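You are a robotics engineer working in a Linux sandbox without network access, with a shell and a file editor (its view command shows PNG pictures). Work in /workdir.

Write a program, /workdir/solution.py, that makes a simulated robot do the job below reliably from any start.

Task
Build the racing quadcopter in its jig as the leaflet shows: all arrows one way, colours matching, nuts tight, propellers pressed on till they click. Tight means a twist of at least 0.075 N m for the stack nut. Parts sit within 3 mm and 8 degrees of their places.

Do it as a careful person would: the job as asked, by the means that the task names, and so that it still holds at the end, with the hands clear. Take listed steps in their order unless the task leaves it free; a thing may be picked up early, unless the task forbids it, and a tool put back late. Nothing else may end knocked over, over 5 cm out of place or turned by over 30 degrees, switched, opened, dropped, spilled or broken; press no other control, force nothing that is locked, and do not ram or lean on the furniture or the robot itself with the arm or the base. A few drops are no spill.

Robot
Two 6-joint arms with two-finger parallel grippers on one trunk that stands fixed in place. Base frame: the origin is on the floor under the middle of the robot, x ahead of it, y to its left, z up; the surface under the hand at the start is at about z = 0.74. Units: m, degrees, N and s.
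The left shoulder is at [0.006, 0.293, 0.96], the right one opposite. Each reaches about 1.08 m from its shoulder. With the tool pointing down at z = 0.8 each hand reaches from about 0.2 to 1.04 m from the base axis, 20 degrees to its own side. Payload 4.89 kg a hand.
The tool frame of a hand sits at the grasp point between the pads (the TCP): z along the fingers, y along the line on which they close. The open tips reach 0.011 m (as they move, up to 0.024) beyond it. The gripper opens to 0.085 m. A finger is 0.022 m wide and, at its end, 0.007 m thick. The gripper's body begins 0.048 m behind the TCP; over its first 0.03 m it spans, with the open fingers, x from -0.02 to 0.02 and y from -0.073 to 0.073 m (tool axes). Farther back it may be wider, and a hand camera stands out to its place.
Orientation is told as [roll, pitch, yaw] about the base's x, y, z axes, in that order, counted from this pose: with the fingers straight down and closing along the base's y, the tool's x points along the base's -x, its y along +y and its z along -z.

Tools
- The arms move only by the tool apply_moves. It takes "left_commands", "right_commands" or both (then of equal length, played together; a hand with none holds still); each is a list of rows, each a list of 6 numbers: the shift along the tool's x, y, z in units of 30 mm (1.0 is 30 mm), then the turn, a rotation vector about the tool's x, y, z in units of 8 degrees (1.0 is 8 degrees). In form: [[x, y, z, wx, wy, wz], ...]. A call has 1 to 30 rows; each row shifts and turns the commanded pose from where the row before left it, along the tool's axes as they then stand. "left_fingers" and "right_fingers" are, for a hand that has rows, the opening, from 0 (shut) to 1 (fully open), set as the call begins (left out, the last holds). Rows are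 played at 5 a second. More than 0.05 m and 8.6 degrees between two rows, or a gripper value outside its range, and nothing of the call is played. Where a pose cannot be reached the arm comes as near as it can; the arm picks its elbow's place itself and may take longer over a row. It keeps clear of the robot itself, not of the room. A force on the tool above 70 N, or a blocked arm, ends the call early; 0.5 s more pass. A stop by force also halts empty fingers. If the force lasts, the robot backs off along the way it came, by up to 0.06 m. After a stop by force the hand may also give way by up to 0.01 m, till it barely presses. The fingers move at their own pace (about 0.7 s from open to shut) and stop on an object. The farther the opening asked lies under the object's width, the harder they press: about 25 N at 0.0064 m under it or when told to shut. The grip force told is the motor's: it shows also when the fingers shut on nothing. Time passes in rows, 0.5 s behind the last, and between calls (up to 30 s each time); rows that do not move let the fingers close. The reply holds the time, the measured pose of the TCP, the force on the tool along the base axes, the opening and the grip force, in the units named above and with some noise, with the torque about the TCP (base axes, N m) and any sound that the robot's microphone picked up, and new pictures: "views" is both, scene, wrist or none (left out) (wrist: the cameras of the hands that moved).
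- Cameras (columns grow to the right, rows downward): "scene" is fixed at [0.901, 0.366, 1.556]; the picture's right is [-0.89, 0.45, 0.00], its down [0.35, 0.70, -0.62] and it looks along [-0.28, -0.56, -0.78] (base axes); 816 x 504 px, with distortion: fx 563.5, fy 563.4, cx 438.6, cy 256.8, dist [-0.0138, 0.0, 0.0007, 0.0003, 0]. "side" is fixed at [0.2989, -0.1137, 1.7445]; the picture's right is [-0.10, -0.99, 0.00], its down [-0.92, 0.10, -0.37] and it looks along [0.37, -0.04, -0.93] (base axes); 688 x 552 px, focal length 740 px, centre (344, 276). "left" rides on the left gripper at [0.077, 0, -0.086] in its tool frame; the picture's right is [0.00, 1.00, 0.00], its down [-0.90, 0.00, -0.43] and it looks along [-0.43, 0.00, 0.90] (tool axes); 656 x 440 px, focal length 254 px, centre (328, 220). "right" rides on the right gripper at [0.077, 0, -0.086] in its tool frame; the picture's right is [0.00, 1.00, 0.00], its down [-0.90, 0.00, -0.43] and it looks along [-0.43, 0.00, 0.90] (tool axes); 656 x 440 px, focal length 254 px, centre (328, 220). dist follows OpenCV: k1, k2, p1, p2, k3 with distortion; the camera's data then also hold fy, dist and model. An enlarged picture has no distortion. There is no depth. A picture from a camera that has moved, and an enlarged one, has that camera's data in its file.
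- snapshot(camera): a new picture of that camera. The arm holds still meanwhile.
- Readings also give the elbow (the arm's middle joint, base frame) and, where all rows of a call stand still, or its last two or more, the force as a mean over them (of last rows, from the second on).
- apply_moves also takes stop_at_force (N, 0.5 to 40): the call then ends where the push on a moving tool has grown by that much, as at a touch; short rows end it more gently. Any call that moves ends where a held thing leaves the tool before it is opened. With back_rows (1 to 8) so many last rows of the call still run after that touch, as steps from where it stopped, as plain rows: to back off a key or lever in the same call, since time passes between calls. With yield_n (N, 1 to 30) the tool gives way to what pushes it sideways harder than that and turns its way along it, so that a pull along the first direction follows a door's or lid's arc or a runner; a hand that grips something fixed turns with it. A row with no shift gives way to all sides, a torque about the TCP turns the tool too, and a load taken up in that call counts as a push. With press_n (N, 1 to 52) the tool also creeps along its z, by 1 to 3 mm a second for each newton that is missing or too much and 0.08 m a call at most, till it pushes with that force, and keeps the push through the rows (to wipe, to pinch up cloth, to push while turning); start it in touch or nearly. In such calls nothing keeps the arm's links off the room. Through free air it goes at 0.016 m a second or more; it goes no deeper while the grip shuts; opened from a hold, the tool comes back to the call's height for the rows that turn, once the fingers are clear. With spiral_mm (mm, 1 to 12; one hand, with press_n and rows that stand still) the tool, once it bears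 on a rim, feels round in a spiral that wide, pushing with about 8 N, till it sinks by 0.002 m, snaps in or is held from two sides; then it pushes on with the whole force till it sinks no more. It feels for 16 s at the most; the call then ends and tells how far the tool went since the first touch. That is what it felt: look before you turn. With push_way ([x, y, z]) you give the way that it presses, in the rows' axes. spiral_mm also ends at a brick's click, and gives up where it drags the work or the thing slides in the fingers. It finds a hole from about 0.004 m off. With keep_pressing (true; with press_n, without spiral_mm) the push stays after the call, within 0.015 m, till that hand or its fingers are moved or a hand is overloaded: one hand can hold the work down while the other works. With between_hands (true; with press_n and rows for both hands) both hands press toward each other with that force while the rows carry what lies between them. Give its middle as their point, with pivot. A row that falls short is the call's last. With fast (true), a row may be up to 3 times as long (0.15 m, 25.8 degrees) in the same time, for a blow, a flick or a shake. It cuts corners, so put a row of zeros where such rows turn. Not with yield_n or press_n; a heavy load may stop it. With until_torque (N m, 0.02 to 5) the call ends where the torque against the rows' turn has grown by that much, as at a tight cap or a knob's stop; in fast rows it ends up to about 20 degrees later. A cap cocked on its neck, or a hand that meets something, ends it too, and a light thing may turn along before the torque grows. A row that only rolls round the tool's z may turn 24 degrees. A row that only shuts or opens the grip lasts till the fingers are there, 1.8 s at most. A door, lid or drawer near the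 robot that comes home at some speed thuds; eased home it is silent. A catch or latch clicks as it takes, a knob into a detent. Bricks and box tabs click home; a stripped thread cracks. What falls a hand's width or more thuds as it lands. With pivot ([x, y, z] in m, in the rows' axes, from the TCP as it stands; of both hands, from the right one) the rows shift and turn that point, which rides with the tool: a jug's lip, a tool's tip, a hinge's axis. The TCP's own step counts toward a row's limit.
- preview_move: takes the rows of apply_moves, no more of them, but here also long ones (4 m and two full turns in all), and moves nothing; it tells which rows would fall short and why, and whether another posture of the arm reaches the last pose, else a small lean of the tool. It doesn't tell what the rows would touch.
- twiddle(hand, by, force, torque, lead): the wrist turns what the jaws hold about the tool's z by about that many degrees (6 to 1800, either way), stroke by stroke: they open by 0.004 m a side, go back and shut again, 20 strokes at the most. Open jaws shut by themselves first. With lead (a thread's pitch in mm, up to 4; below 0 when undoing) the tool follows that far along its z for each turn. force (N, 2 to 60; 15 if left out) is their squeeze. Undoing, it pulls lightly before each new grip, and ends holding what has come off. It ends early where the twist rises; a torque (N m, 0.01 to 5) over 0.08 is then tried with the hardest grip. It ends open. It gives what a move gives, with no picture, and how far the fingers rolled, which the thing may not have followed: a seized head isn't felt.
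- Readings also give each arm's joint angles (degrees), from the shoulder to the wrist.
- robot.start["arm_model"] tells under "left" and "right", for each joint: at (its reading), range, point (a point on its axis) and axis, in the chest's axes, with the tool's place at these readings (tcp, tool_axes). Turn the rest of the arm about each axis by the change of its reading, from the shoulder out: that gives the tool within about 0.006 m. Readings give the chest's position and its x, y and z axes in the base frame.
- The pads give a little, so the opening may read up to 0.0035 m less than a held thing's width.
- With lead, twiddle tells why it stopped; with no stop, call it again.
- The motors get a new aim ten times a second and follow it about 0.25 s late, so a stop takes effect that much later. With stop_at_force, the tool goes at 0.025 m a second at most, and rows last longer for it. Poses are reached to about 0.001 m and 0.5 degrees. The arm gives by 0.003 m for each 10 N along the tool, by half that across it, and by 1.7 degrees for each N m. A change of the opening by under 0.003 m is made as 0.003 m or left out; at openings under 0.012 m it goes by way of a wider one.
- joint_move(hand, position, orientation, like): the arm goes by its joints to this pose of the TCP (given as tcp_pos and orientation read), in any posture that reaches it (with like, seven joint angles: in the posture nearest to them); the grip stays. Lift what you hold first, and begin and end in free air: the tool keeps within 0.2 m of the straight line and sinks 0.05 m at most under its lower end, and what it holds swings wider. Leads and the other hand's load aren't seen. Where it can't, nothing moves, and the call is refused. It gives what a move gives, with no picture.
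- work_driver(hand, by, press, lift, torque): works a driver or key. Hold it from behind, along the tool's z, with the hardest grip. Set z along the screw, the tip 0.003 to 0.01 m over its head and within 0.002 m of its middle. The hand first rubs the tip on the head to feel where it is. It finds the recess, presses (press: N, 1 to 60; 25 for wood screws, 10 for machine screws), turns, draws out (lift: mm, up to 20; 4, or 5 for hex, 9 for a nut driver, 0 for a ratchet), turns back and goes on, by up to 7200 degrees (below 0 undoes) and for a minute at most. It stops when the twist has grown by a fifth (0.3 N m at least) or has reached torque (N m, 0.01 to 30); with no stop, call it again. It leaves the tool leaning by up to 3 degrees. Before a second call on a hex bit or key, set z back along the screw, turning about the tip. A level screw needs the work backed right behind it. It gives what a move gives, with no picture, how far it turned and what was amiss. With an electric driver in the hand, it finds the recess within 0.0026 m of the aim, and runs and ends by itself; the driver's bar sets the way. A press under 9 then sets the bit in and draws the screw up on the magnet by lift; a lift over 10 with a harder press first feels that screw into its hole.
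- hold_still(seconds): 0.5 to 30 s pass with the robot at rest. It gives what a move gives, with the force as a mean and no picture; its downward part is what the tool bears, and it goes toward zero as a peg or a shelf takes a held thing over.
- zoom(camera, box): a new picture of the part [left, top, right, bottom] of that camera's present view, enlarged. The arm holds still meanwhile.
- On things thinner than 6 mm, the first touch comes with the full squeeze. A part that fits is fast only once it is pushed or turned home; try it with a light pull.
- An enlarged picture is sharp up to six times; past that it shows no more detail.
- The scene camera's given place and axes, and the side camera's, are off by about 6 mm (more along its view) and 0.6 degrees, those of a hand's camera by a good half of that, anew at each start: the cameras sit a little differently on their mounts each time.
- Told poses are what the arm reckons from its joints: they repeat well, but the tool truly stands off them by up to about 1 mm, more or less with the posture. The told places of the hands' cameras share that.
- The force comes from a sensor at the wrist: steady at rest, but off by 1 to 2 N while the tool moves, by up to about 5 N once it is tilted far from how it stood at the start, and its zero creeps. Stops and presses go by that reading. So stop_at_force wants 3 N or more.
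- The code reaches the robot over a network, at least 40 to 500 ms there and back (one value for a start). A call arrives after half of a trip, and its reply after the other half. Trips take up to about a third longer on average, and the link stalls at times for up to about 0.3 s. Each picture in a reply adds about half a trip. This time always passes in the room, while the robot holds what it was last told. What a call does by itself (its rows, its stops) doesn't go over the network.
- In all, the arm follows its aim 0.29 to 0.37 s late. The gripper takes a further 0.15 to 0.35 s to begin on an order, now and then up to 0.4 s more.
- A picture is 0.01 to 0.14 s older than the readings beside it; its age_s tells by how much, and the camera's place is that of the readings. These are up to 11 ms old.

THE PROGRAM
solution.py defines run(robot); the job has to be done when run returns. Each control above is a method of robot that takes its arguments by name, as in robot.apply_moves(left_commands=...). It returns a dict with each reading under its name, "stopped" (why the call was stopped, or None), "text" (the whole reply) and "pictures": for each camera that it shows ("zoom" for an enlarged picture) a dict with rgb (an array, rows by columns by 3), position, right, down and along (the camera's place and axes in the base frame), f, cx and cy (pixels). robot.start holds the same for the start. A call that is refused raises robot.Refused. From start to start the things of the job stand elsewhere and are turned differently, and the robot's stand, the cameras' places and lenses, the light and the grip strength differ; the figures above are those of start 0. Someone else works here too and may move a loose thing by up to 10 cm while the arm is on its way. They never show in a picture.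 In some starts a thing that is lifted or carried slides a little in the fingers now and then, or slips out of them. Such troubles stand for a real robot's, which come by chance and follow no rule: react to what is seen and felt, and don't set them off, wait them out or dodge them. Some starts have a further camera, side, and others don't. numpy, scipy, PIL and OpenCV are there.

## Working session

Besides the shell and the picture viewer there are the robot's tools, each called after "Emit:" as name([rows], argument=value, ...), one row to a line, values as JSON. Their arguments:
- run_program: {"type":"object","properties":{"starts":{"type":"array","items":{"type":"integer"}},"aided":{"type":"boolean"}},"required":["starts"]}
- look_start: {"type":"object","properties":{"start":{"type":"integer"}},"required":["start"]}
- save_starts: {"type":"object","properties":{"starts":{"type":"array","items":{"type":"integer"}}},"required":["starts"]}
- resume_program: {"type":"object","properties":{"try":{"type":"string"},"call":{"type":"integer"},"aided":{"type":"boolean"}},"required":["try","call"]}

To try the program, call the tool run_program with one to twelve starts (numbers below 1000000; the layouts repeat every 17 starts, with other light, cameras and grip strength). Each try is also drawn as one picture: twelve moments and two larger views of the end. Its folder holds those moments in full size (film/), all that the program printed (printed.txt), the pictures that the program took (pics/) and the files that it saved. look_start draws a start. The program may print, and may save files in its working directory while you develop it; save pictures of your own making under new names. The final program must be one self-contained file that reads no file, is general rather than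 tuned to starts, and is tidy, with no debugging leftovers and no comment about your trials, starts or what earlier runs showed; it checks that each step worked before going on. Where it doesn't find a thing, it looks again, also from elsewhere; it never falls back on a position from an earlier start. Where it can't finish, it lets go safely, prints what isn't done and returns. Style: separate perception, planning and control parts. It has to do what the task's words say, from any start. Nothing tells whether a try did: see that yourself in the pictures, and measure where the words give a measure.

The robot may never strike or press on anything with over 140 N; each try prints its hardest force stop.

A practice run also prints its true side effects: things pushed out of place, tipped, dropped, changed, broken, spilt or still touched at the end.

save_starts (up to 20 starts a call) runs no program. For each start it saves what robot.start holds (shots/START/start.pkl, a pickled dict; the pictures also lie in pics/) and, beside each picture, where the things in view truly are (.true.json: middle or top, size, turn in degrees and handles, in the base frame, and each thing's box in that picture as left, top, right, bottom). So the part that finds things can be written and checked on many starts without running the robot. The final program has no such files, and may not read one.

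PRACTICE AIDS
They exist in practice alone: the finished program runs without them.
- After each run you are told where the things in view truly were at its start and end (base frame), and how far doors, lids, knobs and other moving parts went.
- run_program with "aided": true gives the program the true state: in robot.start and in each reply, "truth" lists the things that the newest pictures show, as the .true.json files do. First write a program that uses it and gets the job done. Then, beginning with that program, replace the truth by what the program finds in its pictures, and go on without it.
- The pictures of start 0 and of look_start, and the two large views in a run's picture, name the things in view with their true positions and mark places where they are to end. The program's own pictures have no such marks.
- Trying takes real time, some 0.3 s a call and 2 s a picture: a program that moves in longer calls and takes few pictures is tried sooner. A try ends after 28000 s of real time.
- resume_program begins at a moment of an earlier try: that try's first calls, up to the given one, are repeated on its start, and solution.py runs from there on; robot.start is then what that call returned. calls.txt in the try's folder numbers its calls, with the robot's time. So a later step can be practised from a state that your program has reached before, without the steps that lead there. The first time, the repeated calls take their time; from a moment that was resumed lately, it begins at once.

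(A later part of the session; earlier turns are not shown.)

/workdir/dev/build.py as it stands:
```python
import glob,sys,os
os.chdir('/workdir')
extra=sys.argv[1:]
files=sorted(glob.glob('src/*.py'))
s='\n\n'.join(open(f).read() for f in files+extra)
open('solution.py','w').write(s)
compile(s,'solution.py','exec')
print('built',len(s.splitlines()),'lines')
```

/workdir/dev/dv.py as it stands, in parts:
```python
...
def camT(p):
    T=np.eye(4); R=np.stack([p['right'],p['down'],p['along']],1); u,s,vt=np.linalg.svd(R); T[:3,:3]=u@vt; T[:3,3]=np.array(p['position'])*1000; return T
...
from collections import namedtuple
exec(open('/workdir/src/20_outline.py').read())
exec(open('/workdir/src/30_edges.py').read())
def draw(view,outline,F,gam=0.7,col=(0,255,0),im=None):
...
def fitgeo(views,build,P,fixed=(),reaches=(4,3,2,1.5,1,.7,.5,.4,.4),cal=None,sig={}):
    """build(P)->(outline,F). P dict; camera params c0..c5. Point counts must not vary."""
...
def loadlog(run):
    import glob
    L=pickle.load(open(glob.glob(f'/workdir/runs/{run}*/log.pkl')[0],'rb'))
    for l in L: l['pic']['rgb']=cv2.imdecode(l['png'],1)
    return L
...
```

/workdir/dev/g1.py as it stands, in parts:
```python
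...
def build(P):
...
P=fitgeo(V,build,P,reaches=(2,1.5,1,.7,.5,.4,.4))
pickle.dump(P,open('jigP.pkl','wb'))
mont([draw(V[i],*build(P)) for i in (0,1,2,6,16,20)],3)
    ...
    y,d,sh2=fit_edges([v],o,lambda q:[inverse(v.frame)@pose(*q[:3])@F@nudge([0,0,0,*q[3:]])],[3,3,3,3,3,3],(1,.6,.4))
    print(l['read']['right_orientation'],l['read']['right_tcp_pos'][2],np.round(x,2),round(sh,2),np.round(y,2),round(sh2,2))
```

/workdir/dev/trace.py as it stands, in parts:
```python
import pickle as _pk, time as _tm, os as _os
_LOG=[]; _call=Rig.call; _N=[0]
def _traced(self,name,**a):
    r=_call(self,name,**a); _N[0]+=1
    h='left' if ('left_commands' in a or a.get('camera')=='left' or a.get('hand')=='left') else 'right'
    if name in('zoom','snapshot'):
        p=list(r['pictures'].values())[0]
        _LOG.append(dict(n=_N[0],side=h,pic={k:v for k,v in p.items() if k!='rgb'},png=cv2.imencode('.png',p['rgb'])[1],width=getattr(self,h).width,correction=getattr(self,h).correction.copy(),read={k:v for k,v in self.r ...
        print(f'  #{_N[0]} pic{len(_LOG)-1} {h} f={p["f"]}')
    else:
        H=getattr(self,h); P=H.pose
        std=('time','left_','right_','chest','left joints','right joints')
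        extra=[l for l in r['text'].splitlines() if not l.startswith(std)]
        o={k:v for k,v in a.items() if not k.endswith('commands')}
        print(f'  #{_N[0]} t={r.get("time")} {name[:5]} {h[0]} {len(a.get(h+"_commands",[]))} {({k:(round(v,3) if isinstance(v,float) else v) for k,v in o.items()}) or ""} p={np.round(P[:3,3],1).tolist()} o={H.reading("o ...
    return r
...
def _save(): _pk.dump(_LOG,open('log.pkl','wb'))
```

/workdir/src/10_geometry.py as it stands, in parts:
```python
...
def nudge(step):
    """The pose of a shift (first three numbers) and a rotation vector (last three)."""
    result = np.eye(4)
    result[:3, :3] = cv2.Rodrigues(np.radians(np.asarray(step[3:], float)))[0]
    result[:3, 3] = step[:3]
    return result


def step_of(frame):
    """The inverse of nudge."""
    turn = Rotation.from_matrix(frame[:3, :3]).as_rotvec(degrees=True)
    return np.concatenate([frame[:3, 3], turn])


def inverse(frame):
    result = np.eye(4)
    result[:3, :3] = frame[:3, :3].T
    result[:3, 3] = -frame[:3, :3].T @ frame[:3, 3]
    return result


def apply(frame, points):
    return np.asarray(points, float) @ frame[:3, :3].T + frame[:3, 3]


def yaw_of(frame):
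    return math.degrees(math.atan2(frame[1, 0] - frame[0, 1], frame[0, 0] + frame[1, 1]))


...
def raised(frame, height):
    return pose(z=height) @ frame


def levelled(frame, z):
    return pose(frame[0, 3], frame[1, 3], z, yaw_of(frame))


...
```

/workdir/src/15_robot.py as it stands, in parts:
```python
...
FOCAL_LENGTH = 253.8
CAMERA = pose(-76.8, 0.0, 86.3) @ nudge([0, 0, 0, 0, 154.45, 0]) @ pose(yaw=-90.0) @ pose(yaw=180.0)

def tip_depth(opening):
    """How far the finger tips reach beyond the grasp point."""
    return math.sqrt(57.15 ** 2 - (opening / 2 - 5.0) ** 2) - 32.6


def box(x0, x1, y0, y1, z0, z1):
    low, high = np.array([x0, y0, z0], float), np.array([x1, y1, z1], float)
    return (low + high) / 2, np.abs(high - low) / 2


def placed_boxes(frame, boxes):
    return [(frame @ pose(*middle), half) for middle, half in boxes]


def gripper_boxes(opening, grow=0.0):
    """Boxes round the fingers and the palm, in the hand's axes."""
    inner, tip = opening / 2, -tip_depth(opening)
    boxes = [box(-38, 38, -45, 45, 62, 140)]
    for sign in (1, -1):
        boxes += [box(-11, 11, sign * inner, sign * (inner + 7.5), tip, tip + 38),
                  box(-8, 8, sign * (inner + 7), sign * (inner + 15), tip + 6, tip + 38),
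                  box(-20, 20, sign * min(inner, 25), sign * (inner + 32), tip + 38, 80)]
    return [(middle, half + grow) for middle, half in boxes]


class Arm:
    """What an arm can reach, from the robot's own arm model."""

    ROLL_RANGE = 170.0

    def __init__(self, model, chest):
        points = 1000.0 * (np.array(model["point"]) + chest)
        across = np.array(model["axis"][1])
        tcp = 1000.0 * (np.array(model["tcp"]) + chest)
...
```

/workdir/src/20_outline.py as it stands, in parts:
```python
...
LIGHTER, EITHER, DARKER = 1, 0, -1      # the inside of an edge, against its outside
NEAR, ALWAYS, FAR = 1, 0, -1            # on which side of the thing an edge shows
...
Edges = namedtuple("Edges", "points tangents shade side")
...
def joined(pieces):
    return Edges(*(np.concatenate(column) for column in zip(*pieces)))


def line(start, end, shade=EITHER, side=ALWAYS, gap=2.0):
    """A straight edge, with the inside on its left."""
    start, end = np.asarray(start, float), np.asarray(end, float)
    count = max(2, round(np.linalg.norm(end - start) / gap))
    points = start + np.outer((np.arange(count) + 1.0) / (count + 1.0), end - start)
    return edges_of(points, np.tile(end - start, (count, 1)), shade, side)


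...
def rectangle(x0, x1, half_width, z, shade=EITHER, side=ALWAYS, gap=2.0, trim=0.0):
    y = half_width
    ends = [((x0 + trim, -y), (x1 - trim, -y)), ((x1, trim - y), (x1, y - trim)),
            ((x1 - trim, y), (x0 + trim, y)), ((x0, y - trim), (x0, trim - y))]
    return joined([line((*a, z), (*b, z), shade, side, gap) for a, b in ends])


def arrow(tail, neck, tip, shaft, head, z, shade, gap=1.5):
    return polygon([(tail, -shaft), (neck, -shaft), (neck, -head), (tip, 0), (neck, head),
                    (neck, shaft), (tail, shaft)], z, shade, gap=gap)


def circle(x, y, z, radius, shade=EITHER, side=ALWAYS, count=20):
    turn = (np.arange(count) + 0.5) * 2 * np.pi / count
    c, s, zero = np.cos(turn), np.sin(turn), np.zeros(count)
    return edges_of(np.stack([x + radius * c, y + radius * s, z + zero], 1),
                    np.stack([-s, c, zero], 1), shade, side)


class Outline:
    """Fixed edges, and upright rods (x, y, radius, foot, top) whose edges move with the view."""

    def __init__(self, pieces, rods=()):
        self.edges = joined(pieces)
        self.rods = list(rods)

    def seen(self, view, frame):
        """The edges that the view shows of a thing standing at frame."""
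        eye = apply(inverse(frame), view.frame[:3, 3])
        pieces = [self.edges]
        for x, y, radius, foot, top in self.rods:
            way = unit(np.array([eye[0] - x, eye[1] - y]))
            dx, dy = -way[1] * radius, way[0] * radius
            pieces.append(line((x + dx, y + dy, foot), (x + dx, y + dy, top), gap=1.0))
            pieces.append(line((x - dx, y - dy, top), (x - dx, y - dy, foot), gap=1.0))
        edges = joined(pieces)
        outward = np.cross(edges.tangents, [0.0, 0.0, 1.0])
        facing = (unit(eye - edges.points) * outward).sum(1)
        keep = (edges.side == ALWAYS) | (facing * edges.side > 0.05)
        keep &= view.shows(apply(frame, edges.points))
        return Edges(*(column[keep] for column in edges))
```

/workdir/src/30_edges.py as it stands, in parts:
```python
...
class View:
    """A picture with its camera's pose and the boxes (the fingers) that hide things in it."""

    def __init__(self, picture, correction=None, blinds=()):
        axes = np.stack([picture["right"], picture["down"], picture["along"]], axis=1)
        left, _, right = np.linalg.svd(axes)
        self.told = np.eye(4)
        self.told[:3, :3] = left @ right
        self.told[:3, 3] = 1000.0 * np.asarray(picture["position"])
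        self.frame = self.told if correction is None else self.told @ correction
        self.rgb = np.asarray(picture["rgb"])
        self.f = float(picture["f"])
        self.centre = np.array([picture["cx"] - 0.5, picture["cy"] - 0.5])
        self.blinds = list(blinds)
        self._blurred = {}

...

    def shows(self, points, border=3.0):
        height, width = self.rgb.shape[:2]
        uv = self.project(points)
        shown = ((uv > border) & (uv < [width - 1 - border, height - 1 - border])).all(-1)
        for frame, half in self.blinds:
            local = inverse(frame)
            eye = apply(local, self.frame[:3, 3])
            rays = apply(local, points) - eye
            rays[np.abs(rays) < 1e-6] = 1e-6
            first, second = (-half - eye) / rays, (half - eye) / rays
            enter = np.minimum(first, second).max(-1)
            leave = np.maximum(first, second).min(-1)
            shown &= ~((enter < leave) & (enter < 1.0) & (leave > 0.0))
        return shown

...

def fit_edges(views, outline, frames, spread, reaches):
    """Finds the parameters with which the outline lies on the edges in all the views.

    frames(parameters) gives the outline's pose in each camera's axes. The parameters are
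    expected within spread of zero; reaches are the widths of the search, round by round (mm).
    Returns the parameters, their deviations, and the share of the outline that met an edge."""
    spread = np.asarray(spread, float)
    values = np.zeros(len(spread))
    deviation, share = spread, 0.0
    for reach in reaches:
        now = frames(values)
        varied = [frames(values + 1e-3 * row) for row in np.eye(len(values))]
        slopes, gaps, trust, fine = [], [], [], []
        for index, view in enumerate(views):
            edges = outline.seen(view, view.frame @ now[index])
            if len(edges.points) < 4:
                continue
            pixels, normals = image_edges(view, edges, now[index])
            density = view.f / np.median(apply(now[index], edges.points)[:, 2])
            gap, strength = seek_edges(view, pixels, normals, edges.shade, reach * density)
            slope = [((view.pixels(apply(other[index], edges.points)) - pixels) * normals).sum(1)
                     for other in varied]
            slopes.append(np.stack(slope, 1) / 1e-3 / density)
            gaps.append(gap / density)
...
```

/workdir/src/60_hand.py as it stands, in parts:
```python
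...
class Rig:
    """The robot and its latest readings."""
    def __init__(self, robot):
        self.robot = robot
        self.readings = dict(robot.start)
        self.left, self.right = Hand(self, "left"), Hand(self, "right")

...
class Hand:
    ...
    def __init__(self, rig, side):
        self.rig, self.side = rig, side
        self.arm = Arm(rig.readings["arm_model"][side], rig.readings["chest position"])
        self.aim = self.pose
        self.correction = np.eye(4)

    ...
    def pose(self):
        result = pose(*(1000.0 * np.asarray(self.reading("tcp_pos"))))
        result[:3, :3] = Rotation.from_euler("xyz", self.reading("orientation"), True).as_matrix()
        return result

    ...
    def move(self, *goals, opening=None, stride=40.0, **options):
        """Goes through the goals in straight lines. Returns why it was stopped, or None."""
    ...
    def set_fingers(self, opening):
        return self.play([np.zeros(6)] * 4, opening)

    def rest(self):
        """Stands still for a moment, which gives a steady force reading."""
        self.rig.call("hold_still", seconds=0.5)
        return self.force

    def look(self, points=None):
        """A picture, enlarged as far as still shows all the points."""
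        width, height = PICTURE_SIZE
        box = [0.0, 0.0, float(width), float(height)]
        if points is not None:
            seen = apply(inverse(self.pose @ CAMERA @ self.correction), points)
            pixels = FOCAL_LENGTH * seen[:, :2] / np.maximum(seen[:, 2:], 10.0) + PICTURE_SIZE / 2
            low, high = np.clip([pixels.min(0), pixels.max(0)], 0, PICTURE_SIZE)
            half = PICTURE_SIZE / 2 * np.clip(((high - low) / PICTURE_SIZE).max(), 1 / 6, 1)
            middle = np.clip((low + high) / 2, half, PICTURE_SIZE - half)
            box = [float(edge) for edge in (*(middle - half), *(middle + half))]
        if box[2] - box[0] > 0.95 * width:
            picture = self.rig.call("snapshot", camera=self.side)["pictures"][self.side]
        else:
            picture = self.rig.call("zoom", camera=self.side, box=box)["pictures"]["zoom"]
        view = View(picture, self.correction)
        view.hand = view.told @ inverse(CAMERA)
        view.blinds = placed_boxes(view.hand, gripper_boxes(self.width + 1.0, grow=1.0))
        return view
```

View /tmp/m.png

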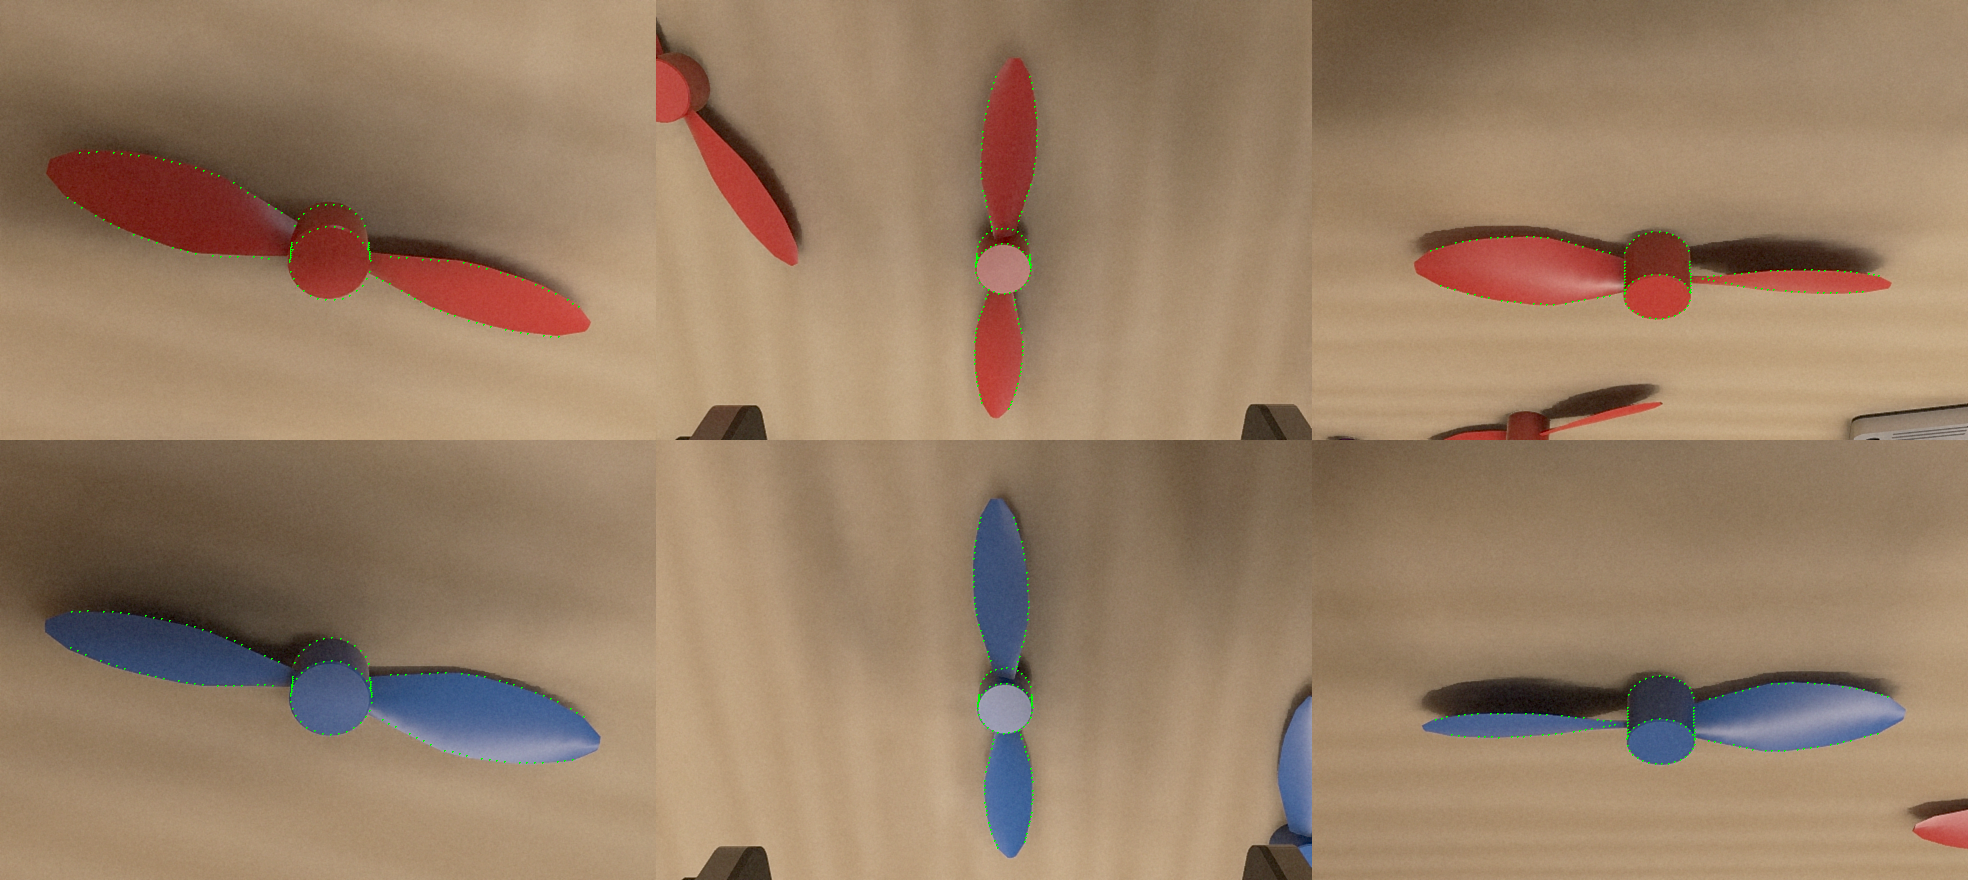

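```bash
cd /workdir/dev; python3 - <<'E'
from dv import *
np.set_printoptions(suppress=True,linewidth=200)
for L in (loadlog('005'),pickle.load(open('../runs/004_start0/log.pkl','rb'))):
  X=[]
  for l in L:
    s=l.get('side','right'); H=pose(*np.array(l['read'][s+'_tcp_pos'])*1000); H[:3,:3]=Rotation.from_euler('xyz',l['read'][s+'_orientation'],True).as_matrix()
    T=inverse(H)@camT(l['pic']); X.append([*T[:3,3],np.degrees(np.arcsin(T[0,2])),np.degrees(T[0,0]),np.degrees(T[2,0])])
  print(np.round(X[:21],2)); print(np.round(np.mean(X,0),3),np.round(np.std(X,0),3))
E
```

```text
[[-76.66  -0.03  86.22  25.54   0.03   0.06]
 [-76.66  -0.03  86.22  25.54   0.03   0.06]
 [-76.75  -0.03  86.18  25.54   0.03   0.06]
 [-76.66  -0.03  86.22  25.54   0.03   0.06]
 [-76.66  -0.03  86.22  25.54   0.03   0.07]
 [-76.15   0.73  86.57  25.52  -0.    -0.  ]
 [-76.35   0.59  86.43  25.58   0.01  -0.04]
 [-76.3    0.7   86.3   25.52  -0.05  -0.02]
 [-76.2    0.47  86.4   25.52  -0.05  -0.05]
 [-76.6    0.27  86.4   25.52  -0.05  -0.04]
 [-76.19  -0.3   86.5   25.52  -0.07  -0.02]
 [-77.41   0.49  86.27  25.5    0.01   0.03]
 [-76.23   0.54  85.99  25.53  -0.02   0.04]
 [-76.73  -0.41  86.49  25.4   -0.07   0.04]
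 [-76.25   0.13  86.67  25.53  -0.07  -0.03]
 [-76.3   -0.33  86.77  25.45  -0.02  -0.  ]
 [-77.36   0.36  86.67  25.46   0.01   0.03]
 [-76.48   0.26  86.23  25.52  -0.07   0.03]
 [-77.06  -0.49  86.44  25.5   -0.09   0.07]]
[-76.577   0.151  86.379  25.515  -0.021   0.019] [0.365 0.369 0.194 0.04  0.042 0.041]
[[-76.3    0.6   86.6   25.56  -0.06  -0.01]
 [-76.5    0.4   86.4   25.58  -0.08   0.01]
 [-76.25   0.15  86.55  25.57  -0.1    0.01]
 [-77.2    0.41  86.2   25.47  -0.04   0.03]
 [-77.1    0.39  86.2   25.49  -0.09   0.05]
 [-77.29   0.74  86.62  25.51  -0.01   0.05]
 [-77.37  -0.21  86.53  25.44  -0.06  -0.01]
 [-77.35  -0.3   86.53  25.47   0.02   0.01]
 [-77.28  -0.6   86.35  25.46  -0.07   0.04]
 [-77.39   0.22  86.5   25.55  -0.09   0.04]
 [-77.2    0.42  86.63  25.46  -0.09   0.02]
 [-77.11   0.58  86.43  25.53   0.01   0.01]
 [-76.25   0.63  86.63  25.53  -0.07  -0.03]
 [-76.75   0.53  86.43  25.54  -0.05  -0.03]
 [-76.36   0.52  86.44  25.51  -0.03  -0.03]
 [-76.35  -0.34  86.57  25.44  -0.07  -0.08]
 [-76.07  -0.19  86.67  25.44  -0.06  -0.06]
 [-76.08  -0.15  86.21  25.44  -0.04  -0.  ]
 [-76.94  -0.57  86.47  25.4   -0.05  -0.01]
 [-76.77  -0.47  86.67  25.4   -0.03  -0.02]
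 [-76.72  -0.94  86.51  25.45  -0.09   0.02]]
[-76.617   0.221  86.432  25.505  -0.051   0.   ] [0.431 0.429 0.209 0.046 0.03  0.04 ]
```

```bash
cd /workdir/dev; python3 - <<'E'
src=open('g1.py').read()
pre=src[:src.index('P=dict(')]
exec(pre)
np.set_printoptions(suppress=True,linewidth=200)
P0=pickle.load(open('jigP.pkl','rb'))
C=np.array([[0,.9026,.4305,-76.75],[1,0,0,0],[0,.4305,-.9026,86.4],[0,0,0,1]])
told=[v.told.copy() for v in V]
D=[]
for l in L:
    H=pose(*np.array(l['read']['right_tcp_pos'])*1000); 
    D.append((camT(l['pic'])@inverse(C))[:3,3]-H[:3,3])
D=np.array(D); print(np.round(D[:21].T,2)); print(np.round(D[21:].T,2))
for mode in ('cam','tcp','tcp+ori','avg'):
  for l,v,t in zip(L,V,told):
    H=pose(*np.array(l['read']['right_tcp_pos'])*1000); H[:3,:3]=Rotation.from_euler('xyz',l['read']['right_orientation'],True).as_matrix()
    H2=t@inverse(C); 
    if mode=='tcp': H2[:3,3]=H[:3,3]
    if mode=='avg': H2[:3,3]=(H[:3,3]+H2[:3,3])/2
    if mode=='tcp+ori': H2=H
    v.told=H2@C
  P=fitgeo(V,build,P0,fixed=[k for k in P0 if k not in('X','Y','yaw','zb','z0','zp','zs') and k[0]!='c'],reaches=(2,1,.7,.5))
  o,F=build(P); X=[]
  for l,v in zip(L,V):
    x,d,sh=fit_edges([v],o,lambda q:[inverse(v.frame)@pose(*q[:3])@F@nudge([0,0,0,0,0,q[3]])],[3,3,3,3],(1,.6,.4)); X.append(x)
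  print(mode,np.round(np.std(X,0),3))
E
```

```text
[[ 0.54  0.37  0.45  0.42  0.52  0.71  0.62  0.5   0.31  0.29  0.47  0.51  0.55  0.06  0.34  0.41  0.3   0.21  0.56  0.38  0.45]
 [ 0.67  0.52  0.31  0.58  0.46  0.71  0.38  0.5   0.59  0.62  0.61  0.41  0.68  0.55  0.52  0.25  0.55  0.62  0.27  0.32  0.67]
 [ 0.28  0.1   0.48 -0.24 -0.21 -0.01  0.05  0.1  -0.34  0.17  0.18 -0.06  0.28  0.09  0.21  0.09  0.19  0.01 -0.07  0.14  0.02]]
[[ 0.24  0.47  0.62  0.32  0.25  0.5   0.35  0.66  0.42  0.43  0.4   0.46  0.34  0.12  0.19  0.49  0.5   0.47  0.5   0.47  0.41  0.49  0.75  0.77  0.28  0.22  0.26  0.66  0.54  0.54  0.63  0.69]
 [ 0.49  0.33  0.44  0.58  0.58  0.4   0.69  0.66  0.2   0.32  0.2   0.52  0.65  0.73  0.7   0.94  0.55  0.49  0.37  0.6   0.59  0.41  0.53  0.45  0.37  0.41  0.46  0.46  0.29  0.39  0.55  0.7 ]
 [ 0.29  0.08  0.25 -0.02  0.09 -0.05 -0.18  0.68 -0.02 -0.04  0.16  0.06  0.29  0.21 -0.1   0.36  0.25  0.04  0.15  0.49  0.46  0.21  0.12 -0.15  0.15  0.14  0.18  0.1  -0.04 -0.03  0.   -0.17]]
X=665.29(0.01) Y=-180.86(0.01) yaw=-102.68(0.02) zb=21.63(0.04) z0=9.20(0.04) zp=24.41(0.04) zs=10.62(0.04) c0=0.55(0.03) c1=-2.49(0.05) c2=3.90(0.03) c3=0.06(0.01) c4=-0.12(0.01) c5=0.21(0.01)
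med|r| per view [0.13 0.05 0.1  0.08 0.07 0.05 0.06 0.16 0.12 0.15 0.03 0.11 0.11 0.26 0.12 0.1  0.07 0.17 0.08 0.21 0.07]
cam [0.156 0.091 0.169 0.026]
X=664.79(0.01) Y=-181.37(0.01) yaw=-102.71(0.01) zb=21.28(0.03) z0=8.85(0.03) zp=23.99(0.04) zs=10.30(0.04) c0=0.50(0.03) c1=-2.67(0.04) c2=4.09(0.03) c3=0.06(0.01) c4=-0.10(0.01) c5=0.23(0.01)
med|r| per view [0.05 0.03 0.12 0.14 0.04 0.14 0.06 0.09 0.05 0.11 0.06 0.08 0.08 0.03 0.07 0.1  0.12 0.04 0.09 0.04 0.14]
tcp [0.104 0.108 0.119 0.026]
X=664.67(0.01) Y=-181.34(0.01) yaw=-102.73(0.02) zb=21.28(0.03) z0=8.85(0.03) zp=24.04(0.04) zs=10.27(0.04) c0=0.45(0.03) c1=-2.70(0.04) c2=4.07(0.03) c3=0.06(0.01) c4=-0.09(0.01) c5=0.20(0.01)
med|r| per view [0.1  0.05 0.14 0.15 0.05 0.13 0.05 0.08 0.06 0.13 0.12 0.09 0.08 0.03 0.1  0.08 0.11 0.1  0.22 0.05 0.08]
tcp+ori [0.099 0.123 0.123 0.039]
X=665.04(0.01) Y=-181.12(0.01) yaw=-102.66(0.01) zb=21.52(0.04) z0=9.06(0.04) zp=24.23(0.04) zs=10.52(0.04) c0=0.41(0.03) c1=-2.43(0.05) c2=3.96(0.03) c3=0.09(0.01) c4=-0.08(0.01) c5=0.19(0.01)
med|r| per view [0.05 0.03 0.04 0.11 0.05 0.09 0.06 0.13 0.08 0.1  0.04 0.11 0.06 0.13 0.09 0.08 0.07 0.06 0.06 0.13 0.08]
avg [0.118 0.082 0.12  0.025]
```

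```bash
cd /workdir
python3 - <<'E'
s=open('src/15_robot.py').read()
a=s.index('CAMERA = '); b=s.index('\n',a)
s=s[:a]+'''CAMERA = np.array([[0.0, 0.9026, 0.4305, -76.75], [1.0, 0.0, 0.0, 0.0],
                   [0.0, 0.4305, -0.9026, 86.4], [0.0, 0.0, 0.0, 1.0]])'''+s[b:]
s=s.replace("- 32.6","- 32.4")
a=s.index('def gripper_boxes'); b=s.index('class Arm')
s=s[:a]+'''def finger_boxes(opening, grow=0.0):
    """Boxes round the fingers and their links, in the hand's axes."""
    inner, tip = opening / 2, -tip_depth(opening)
    boxes = []
    for sign in (1, -1):
        boxes += [box(-11, 11, sign * inner, sign * (inner + 6.6), tip, tip + 38),
                  box(-8, 8, sign * (inner + 6), sign * (inner + 13), tip + 6, tip + 38),
                  box(-14, 14, sign * inner, sign * (inner + 32), tip + 39, tip + 62),
                  box(-20, 20, sign * min(inner, 8), sign * max(inner + 32, 66), tip + 62, 100)]
    return [(middle, half + grow) for middle, half in boxes]


BODY_BOXES = [box(-38, 56, -43, 43, 76, 160), box(-104, -38, -17, 17, 78, 140)]


'''+s[b:]
open('src/15_robot.py','w').write(s)
s=open('src/30_edges.py').read()
a=s.index('    def __init__(self, picture'); b=s.index('        self.rgb =')
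s=s[:a]+'''    def __init__(self, picture, grasp_point, correction, opening):
        left, _, right = np.linalg.svd(
            np.stack([picture["right"], picture["down"], picture["along"]], axis=1))
        self.hand = pose(*grasp_point)
        self.hand[:3, :3] = left @ right @ CAMERA[:3, :3].T
        self.frame = self.hand @ CAMERA @ correction
        self.blinds = placed_boxes(self.hand, finger_boxes(opening + 1.0, grow=1.0))
'''+s[b:].replace("        self.blinds = list(blinds)\n","")
s=s.replace('''    def shows(self, points, border=3.0):''','''    def shows(self, points, blinds=(), border=3.0):''').replace("for frame, half in self.blinds:","for frame, half in (*self.blinds, *blinds):")
a=s.index('def fit_edges')
s=s[:a]+'''Sighting = namedtuple("Sighting", "view outline blinds")


def fit_edges(sightings, frames, spread, reaches):
    """Finds the parameters with which each sighting's outline lies on its picture's edges.

    frames(parameters) gives each outline's pose in its camera's axes. The parameters are
    expected within spread of zero; reaches are the widths of the search, round by round (mm).
    Returns the parameters, their deviations, and the share of the outlines that met an edge."""
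    spread = np.asarray(spread, float)
    values = np.zeros(len(spread))
    deviation, share = spread, 0.0
    for reach in reaches:
        now = frames(values)
        varied = [frames(values + 1e-3 * row) for row in np.eye(len(values))]
        slopes, gaps, trust, fine = [], [], [], []
        for index, (view, outline, blinds) in enumerate(sightings):
            edges = outline.seen(view, view.frame @ now[index], blinds)
'''+s[s.index("            if len(edges.points) < 4:"):]
open('src/30_edges.py','w').write(s)
s=open('src/20_outline.py').read()
s=s.replace("def seen(self, view, frame):","def seen(self, view, frame, blinds=()):").replace("view.shows(apply(frame, edges.points))","view.shows(apply(frame, edges.points), blinds)")
s=s.replace('''class Outline:''','''def moved(edges, frame):
    return edges._replace(points=apply(frame, edges.points),
                          tangents=edges.tangents @ frame[:3, :3].T)


def chain(corners, foot, top, gap=2.0):
    """The edges of an upright wall: its foot where it faces the camera, else its top."""
    return joined([line((*a, z), (*b, z), side=side, gap=gap)
                   for a, b in zip(corners, corners[1:]) for z, side in ((foot, NEAR), (top, FAR))])


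class Outline:''')
open('src/20_outline.py','w').write(s)
s=open('src/60_hand.py').read()
a=s.index("        view = View(picture")
s=s[:a]+"        return View(picture, self.pose[:3, 3], self.correction, self.width)\n"
open('src/60_hand.py','w').write(s)
s=open('dev/trace.py').read()
s=s.replace("print(","_tr(").replace("_LOG=[];","_TF=open('trace.txt','w')\ndef _tr(*a): print(*a,file=_TF,flush=True)\n_LOG=[];").replace(",*( [r['stopped']] if r['stopped'] else []),*extra)",",*([x[:110] for x in extra]))")
open('dev/trace.py','w').write(s)
E
cat > src/25_parts.py <<'E'
# ======================================================================================
# The kit: each thing's outline, its solids and how it is held, with z = 0 on its underside
# ======================================================================================

CORNERS = [(1, 1), (1, -1), (-1, -1), (-1, 1)]
SCREWS = [(20.0 * a, 20.0 * b) for a, b in CORNERS]
SCREW_TOP = 52.6
JIG_BED = 21.4
MOTOR_AT, MOTOR_TOP, SHAFT_TOP = 110.3, 22.9, 30.3

# An upright prism: a box of half sizes a and b round (x, y), grown by radius.
Solid = namedtuple("Solid", "x y a b radius foot top")
# The pads close across width at x, with their tips at one of the heights; turns are the
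# hand's yaws against the part, and gaps how much wider the fingers come, best first.
Grip = namedtuple("Grip", "x width heights turns gaps")
Kind = namedtuple("Kind", "name colour outline solids symmetry grip")


def block(x0, x1, half_width, foot, top):
    return Solid((x0 + x1) / 2, 0.0, (x1 - x0) / 2, half_width, 0.0, foot, top)


def drum(x, y, radius, foot, top):
    return Solid(x, y, 0.0, 0.0, radius, foot, top)


def board(foot, top):
    return Solid(0.0, 0.0, 23.0, 23.0, 4.0, foot, top)


def patch(x, y, a, b, z, shade, gap=2.0):
    return moved(rectangle(-a, a, b, z, shade, gap=gap), pose(x, y))


def board_rim(foot, top):
    return joined([moved(chain([(27, -23), (27, 23)], foot, top), pose(yaw=turn))
                   for turn in (0, 90, 180, 270)])


def jig_kind():
    pieces = [arrow(61.1, 80.9, 97.5, 4.9, 13.3, 9.0, LIGHTER)]
    for turn in (0, 180):
        pieces += [moved(line((*a, JIG_BED), (*b, JIG_BED), LIGHTER), pose(yaw=turn))
                   for a, b in (((11, -31.1), (56.2, -31.1)), ((56.2, -31.1), (56.2, -11)),
                                ((56.2, 11), (56.2, 31.1)), ((56.2, 31.1), (11, 31.1)))]
    solids = [block(-100, 100, 100, 0, 9), block(-56.2, 56.2, 31.1, 9, JIG_BED)]
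    for a, b in CORNERS:
        pieces += [circle(78.1 * a, 78.1 * b, 24.1, 11.8, side=FAR, count=30),
                   circle(78.1 * a, 78.1 * b, 9.0, 11.8, side=NEAR, count=30)]
        solids.append(drum(78.1 * a, 78.1 * b, 12, 9, 24.1))
    solids += [Solid(54.3 * sign, 0, 1.8, 8.5, 0, JIG_BED, 27) for sign in (1, -1)]
    solids += [Solid(0, 29.3 * sign, 8.5, 1.8, 0, JIG_BED, 27) for sign in (1, -1)]
    return Kind("jig", "jig", Outline(pieces), solids, 360, None)


def bottom_plate_kind():
    rim = [[(-25, -27), (25, -27)], [(27, -25), (27, -15)], [(28, -13.8), (40, -12.8)]]
    pieces = [moved(chain(corners, 0.0, 2.6), pose(yaw=turn)) for corners in rim for turn in (0, 180)]
    pieces += [moved(chain([(27, 15), (27, 25)], 0.0, 2.6), pose(yaw=turn)) for turn in (0, 180)]
    pieces += [chain([(-28, 13.8), (-51, 12)], 0.0, 2.6), chain([(-52, 11), (-52, -11)], 0.0, 2.6),
               arrow(32.0, 39.8, 46.5, 2.0, 5.4, 25.2, LIGHTER, gap=1.0),
               rectangle(30.2, 47.4, 10.2, 25.0, side=FAR, trim=2.0),
               rectangle(-47.9, -32.9, 7.8, 11.1, side=FAR, trim=2.0)]
    pieces += [circle(x, y, SCREW_TOP, 1.45, side=FAR, count=12) for x, y in SCREWS]
    rods = [(x, y, 2.2, 8.0, 50.0) for x, y in SCREWS]
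    solids = [block(-27, 27, 27, 0, 2.6), block(-52, 52, 13, 0, 2.6), block(29.5, 48, 10.6, 2.6, 25.2),
              block(48, 55, 6.5, 8, 21), block(-48, -32.5, 8, 2.6, 11.2),
              *(drum(x, y, 2.2, 2.6, SCREW_TOP) for x, y in SCREWS)]
    return Kind("bottom plate", "orange", Outline(pieces, rods), solids, 360,
                Grip(39.0, 21.0, (9.0, 13.0), (0, 180), (14.0, 8.0)))


def motor_face():
    marks = [moved(patch(9.3, 0, 1.96, 1.96, MOTOR_TOP, EITHER, gap=1.0), pose(MOTOR_AT, 0, 0, turn))
             for turn in range(0, 360, 60)]
    return joined([*marks, circle(MOTOR_AT, 0, MOTOR_TOP, 13.1, side=FAR, count=48)])


def motor_arm_kind(colour):
    foot = circle(MOTOR_AT, 0, 0.0, 14.8, side=NEAR, count=48)
    pieces = [circle(12.7, 0, 4.7, 2.5), circle(28.3, 0, 4.7, 2.5), motor_face(),
              chain([(92, 7.5), (9.3, 7.5), (1.8, 0), (9.3, -7.5), (92, -7.5)], 0.0, 4.7),
              rectangle(41.2, 49.0, 6.3, 8.1, LIGHTER, gap=1.2),
              Edges(*(column[foot.points[:, 0] > 99] for column in foot))]
    solids = [block(4, 100, 7.5, 0, 4.7), block(41, 49, 6.3, 4.7, 8.1),
              drum(MOTOR_AT, 0, 14.8, 0, MOTOR_TOP), drum(MOTOR_AT, 0, 2, MOTOR_TOP, SHAFT_TOP)]
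    return Kind(f"{colour} motor arm", colour, Outline(pieces), solids, 360,
                Grip(78.0, 15.0, (0.8,), (0, 180), (12.0, 6.0)))


def speed_controller_kind():
    pieces = [circle(x, y, 8.0, 2.72, DARKER) for x, y in SCREWS]
    pieces += [arrow(-9.0, 5.35, 17.0, 3.4, 9.4, 8.0, DARKER),
               rectangle(-27.1, 27.1, 27.1, 8.0, side=FAR, trim=4.0)]
    pieces += [patch(0, y, 13.05, 0.55, 8.0, DARKER, gap=4.0) for y in (-24.05, -18.05, 18.05, 24.05)]
    return Kind("speed controller", "grey", Outline(pieces), [board(0, 8)], 360,
                Grip(0.0, 54.0, (1.5,), (0, 180, 90, -90), (10.0, 5.0)))


def flight_controller_kind():
    pieces = [circle(x, y, 2.0, 2.77) for x, y in SCREWS]
    pieces += [arrow(-9.7, 0.8, 9.7, 2.64, 7.2, 11.7, LIGHTER, gap=1.0), board_rim(0.0, 2.0)]
    return Kind("flight controller", "green", Outline(pieces),
                [board(0, 2), block(-12, 12, 12, 2, 11.7), block(-28.5, -23, 4.5, 2, 5.2)], 360,
                Grip(0.0, 24.0, (4.0,), (0, 180, 90, -90), (10.0, 6.0)))


def top_plate_kind():
    pieces = [circle(x, y, 15.1, 2.7, DARKER) for x, y in SCREWS]
    pieces += [arrow(-14.1, 1.4, 14.3, 3.78, 10.3, 15.1, LIGHTER),
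               rectangle(-27.05, 27.05, 27.05, 15.1, side=FAR, trim=4.0)]
    return Kind("top plate", "orange", Outline(pieces), [board(0, 15.1)], 360,
                Grip(0.0, 54.0, (6.0, 10.5), (0, 180, 90, -90), (10.0, 5.0)))


ANY_TURN = tuple(range(-180, 180, 15))


def sleeve_kind():
    pieces = [circle(0, 0, 12.0, 2.75, DARKER, count=32), circle(0, 0, 11.9, 6.05, side=FAR, count=32),
              circle(0, 0, 0.1, 6.15, side=NEAR, count=24)]
    return Kind("spacer sleeve", "white", Outline(pieces, [(0, 0, 6.2, 1.0, 11.0)]),
                [drum(0, 0, 6.2, 0, 12)], 0, Grip(0.0, 12.4, (3.0,), ANY_TURN, (12.0, 6.0)))


def nut_kind():
    pieces = [circle(0, 0, 13.0, 2.73, DARKER, count=32), circle(0, 0, 13.0, 7.62, side=FAR, count=40),
              circle(0, 0, 2.8, 7.8, side=NEAR, count=24)]
    return Kind("stack nut", "purple", Outline(pieces, [(0, 0, 7.83, 4.0, 11.0)]),
                [drum(0, 0, 7.9, 0, 13)], 0, Grip(0.0, 15.7, (4.0,), ANY_TURN, (12.0, 6.0)))


def propeller_kind(colour, twist):
    blade = [(10, 3.55, 2.8), (16, 4.95, 3.05), (24, 7.2, 3.55), (32, 7.65, 3.3), (40, 7.2, 2.7),
             (48, 5.85, 1.85), (54, 3.95, 1.15), (57, 1.6, 0.5)]
    rim = [(x, -y, 6.2 - twist * z) for x, y, z in blade] \
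        + [(x, y, 6.2 + twist * z) for x, y, z in reversed(blade)]
    pieces = [moved(line(a, b), pose(yaw=turn)) for a, b in zip(rim, rim[1:]) for turn in (0, 180)]
    pieces.append(circle(0, 0, 12.4, 7.9, count=48))
    solids = [drum(0, 0, 8, 0, 12.4), Solid(0, 0, 50, 0.5, 7, 2.5, 10)]
    return Kind(f"{colour} propeller", colour, Outline(pieces), solids, 180,
                Grip(0.0, 15.9, (3.0,), (0, 180), (12.0, 6.0)))


JIG = jig_kind()
BOTTOM_PLATE = bottom_plate_kind()
MOTOR_ARM = {colour: motor_arm_kind(colour) for colour in ("red", "blue")}
SPEED_CONTROLLER = speed_controller_kind()
SLEEVE = sleeve_kind()
FLIGHT_CONTROLLER = flight_controller_kind()
TOP_PLATE = top_plate_kind()
NUT = nut_kind()
PROPELLER = {"red": propeller_kind("red", 1), "blue": propeller_kind("blue", -1)}


def blinds_of(kind, frame):
    """The thing's solids as boxes that hide what lies behind them."""
    return [(frame @ pose(s.x, s.y, (s.foot + s.top) / 2),
             np.array([s.a + s.radius, s.b + s.radius, (s.top - s.foot) / 2])) for s in kind.solids]


def extent_of(kind, frame, margin=0.0):
    """The corners of the thing's solids, grown sideways by the margin."""
    return apply(frame, [(s.x + i * (s.a + s.radius + margin), s.y + j * (s.b + s.radius + margin), z)
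                         for s in kind.solids for i, j in CORNERS for z in (s.foot, s.top)])
E
cat > src/35_measure.py <<'E'
# ======================================================================================
# Perception: measuring a thing's pose, and calibrating a hand's camera
# ======================================================================================

Fit = namedtuple("Fit", "frame share deviation")


def refine(views, outline, frame, spread, reaches, blinds=(), about=(0.0, 0.0, 0.0)):
    """Fits an outline near frame. spread is how far each of the six nudges may go about a point."""
    free = np.flatnonzero(spread)
    centre = pose(*about)
    starts = [inverse(view.frame) @ frame @ centre for view in views]

    def change(values):
        step = np.zeros(6)
        step[free] = values
        return nudge(step) @ inverse(centre)

    def frames(values):
        step = change(values)
        return [start @ step for start in starts]

    values, deviation, share = fit_edges([Sighting(view, outline, blinds) for view in views],
                                         frames, np.asarray(spread, float)[free], reaches)
    deviations = np.zeros(6)
    deviations[free] = deviation
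    return Fit(frame @ centre @ change(values), share, deviations)


def calibrate(views, jig_frame, height_spread):
    """Fits the camera's true place on its hand, and the jig's pose, to several views of the jig."""
    def jig_at(values):
        return jig_frame @ pose(*values[6:])

    def frames(values):
        return [inverse(view.hand @ CAMERA @ nudge(values[:6])) @ jig_at(values) for view in views]

    sightings = [Sighting(view, JIG.outline, ()) for view in views]
    spread = [5, 5, 5, 0.7, 0.7, 0.7, 8, 8, height_spread, 2]
    values, _, share = fit_edges(sightings, frames, spread, (9, 7, 5, 3, 2, 1.2, 0.8, 0.6))
    return nudge(values[:6]), jig_at(values), share
E
cat > dev/e2.py <<'E'
def f6(F): return np.round([*F[:3,3],yaw_of(F),*step_of(F@pose(yaw=-yaw_of(F)))[3:5]],2).tolist()
def grasp_of(kind,turn=0): g=kind.grip; return pose(g.x,0,g.heights[0]+tip_depth(g.width),turn)
def up(h,z=870):
    if h.aim[2,3]<z: h.move(raised(h.aim,z-h.aim[2,3]))
def pick(h,kind,F,turn=0):
    g=kind.grip
    up(h); h.move(raised(F@grasp_of(kind,turn),100),raised(F@grasp_of(kind,turn),55),opening=g.width+g.gaps[0])
    v=h.look(extent_of(kind,F,8))
    fit=refine([v],kind.outline,F,[4,4,0.3,0,0,4 if kind.symmetry else 0],(4,3,2,1.2,.8,.5)); F=fit.frame
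    _tr('PICK',kind.name,f6(F),fit.share)
    G=F@grasp_of(kind,turn)
    h.aim=h.pose
    h.move(raised(G,15)); h.move(G,stop_at_force=6,stride=5)
    h.set_fingers(0)
    held=inverse(h.pose)@F
    up(h); return held
def hover(h,kind,held,seat,lift,target):
    h.move(raised(seat@inverse(held),880-(seat@inverse(held))[2,3]),raised(seat,lift)@inverse(held))
    v=h.look(np.vstack([extent_of(kind,h.pose@held,5),target]))
    g=kind.grip
    fit=refine([v],kind.outline,v.hand@held,[2,1,1,1,2,1 if kind.symmetry else 0] if kind.symmetry else [2,2,.3,0,0,0],(2,1.2,.8,.5,.4),about=(g.x,0,4))
    new=inverse(v.hand)@fit.frame
    _tr('HELD',kind.name,f6(new),'change',f6(inverse(held)@new),fit.share,np.round(fit.deviation,2))
    return v,new
def insert(h,kind,held,seat,lift,force=8):
    G=seat@inverse(held)
    h.aim=h.pose
    h.move(raised(G,lift)); _tr('ERR',f6(inverse(raised(G,lift))@h.pose))
    h.move(raised(G,-2),stop_at_force=force,stride=4); h.rest()
    _tr('DEPTH',kind.name,f6(inverse(G)@h.pose))
def release(h,kind):
    h.set_fingers(kind.grip.width+7); h.move(raised(h.pose,60))
def run(robot):
    rig=Rig(robot); L,R=rig.left,rig.right
    L.move(pose(480,380,1050))
    J=pose(665,-181,740,-102.7); views=[]
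    for yaw,lean in ((100,0),(0,-30),(-20,15),(-110,0)):
        R.move(pose(665,-181,770,yaw)@nudge([0,0,0,0,lean,0])@pose(-10,0,140)); views.append(R.look(extent_of(JIG,J,-10)))
    R.correction,J,share=calibrate(views,J,1.5); _tr('CAL',np.round(step_of(R.correction),2),f6(J),share)
    k=BOTTOM_PLATE; held=pick(R,k,pose(819.4,-82.3,740,-100.7)); B=J@pose(z=JIG_BED)
    v,held=hover(R,k,held,B,14,apply(B,[(-56,-31,0),(-56,31,0)])); insert(R,k,held,B,8); release(R,k)
    v=R.look(extent_of(k,B,5)); fit=refine([v],k.outline,B,[2,2,1,1,1,2],(2,1.2,.8,.5)); _tr('BASE',f6(inverse(B)@fit.frame),fit.share); B=levelled(fit.frame,B[2,3])
    for col,(x,y,yaw),t in (('blue',(613,-24,-8),-45),('red',(456,-94,73),45)):
        k=MOTOR_ARM[col]; held=pick(R,k,pose(x,y,740,yaw)@pose(-63)); S=B@pose(0,0,2.6,t)
        v,held=hover(R,k,held,S,58,apply(B,[(x,y,30) for x,y in SCREWS]))
        fit=refine([v],BOTTOM_PLATE.outline,B,[1,1,.5,0,0,1],(1.2,.8,.5),blinds=blinds_of(k,v.hand@held)); _tr('TARGET',f6(inverse(B)@fit.frame),fit.share,np.round(fit.deviation,2))
        S=fit.frame@pose(0,0,2.6,t)
        insert(R,k,held,S,53); release(R,k)
        v=R.look(extent_of(k,S,5)); fit=refine([v],k.outline,S,[2,2,1,1,1,2],(2,1.2,.8,.5)); _tr('ARM',f6(inverse(S)@fit.frame),fit.share)
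    _save()
E
python3 dev/build.py dev/trace.py dev/e2.py
```

```text
built 800 lines
```

Emit:
run_program(starts=[0])

```text
start 0: the program ran to its end; ended at 85 s after 53 calls; force stops 0; side effects: none; picture: runs/006_start0/film.png
truly, at the start (base frame, m): bottom plate middle [0.818, -0.085, 0.766], turned -101.0 degrees; motor arm middle [0.456, -0.094, 0.755], turned 73.0 degrees; spacer sleeve middle [0.622, 0.19, 0.746], turned -41.0 degrees; motor arm middle [0.688, 0.129, 0.755], turned -86.0 degrees; spacer sleeve middle [0.783, -0.298, 0.746], turned 159.0 degrees; motor arm middle [0.815, 0.016, 0.755], turned 11.0 degrees; spacer sleeve middle [0.721, -0.066, 0.746], turned -89.0 degrees; motor arm middle [0.613, -0.024, 0.755], turned -8.0 degrees; spacer sleeve middle [0.803, 0.102, 0.746], turned -28.0 degrees; speed controller middle [0.745, -0.362, 0.744], turned -91.0 degrees; flight controller middle [0.788, -0.449, 0.746], turned -178.0 degrees; top plate middle [0.493, -0.365, 0.747], turned 21.0 degrees; push-on propeller middle [0.617, -0.438, 0.746], turned 162.0 degrees; stack nut middle [0.688, -0.591, 0.746], turned -9.0 degrees; push-on propeller middle [0.532, -0.556, 0.746], turned 167.0 degrees; stack nut middle [0.543, -0.186, 0.746], turned -10.0 degrees
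truly, at the end (base frame, m): bottom plate middle [0.84, -0.091, 0.766], turned -105.0 degrees; motor arm middle [0.698, -0.233, 0.779], turned -58.0 degrees; spacer sleeve middle [0.622, 0.19, 0.746], turned -41.0 degrees; motor arm middle [0.688, 0.129, 0.755], turned -86.0 degrees; spacer sleeve middle [0.783, -0.298, 0.746], turned 159.0 degrees; motor arm middle [0.815, 0.016, 0.755], turned 11.0 degrees; spacer sleeve middle [0.721, -0.066, 0.746], turned -89.0 degrees; motor arm middle [0.611, -0.215, 0.779], turned -148.0 degrees; spacer sleeve middle [0.803, 0.102, 0.746], turned -28.0 degrees; speed controller middle [0.745, -0.362, 0.744], turned -91.0 degrees; flight controller middle [0.788, -0.449, 0.746], turned -178.0 degrees; top plate middle [0.493, -0.365, 0.747], turned 21.0 degrees; push-on propeller middle [0.617, -0.438, 0.746], turned 162.0 degrees; stack nut middle [0.688, -0.591, 0.746], turned -9.0 degrees; push-on propeller middle [0.532, -0.556, 0.746], turned 167.0 degrees; stack nut middle [0.543, -0.186, 0.746], turned -10.0 degrees
```

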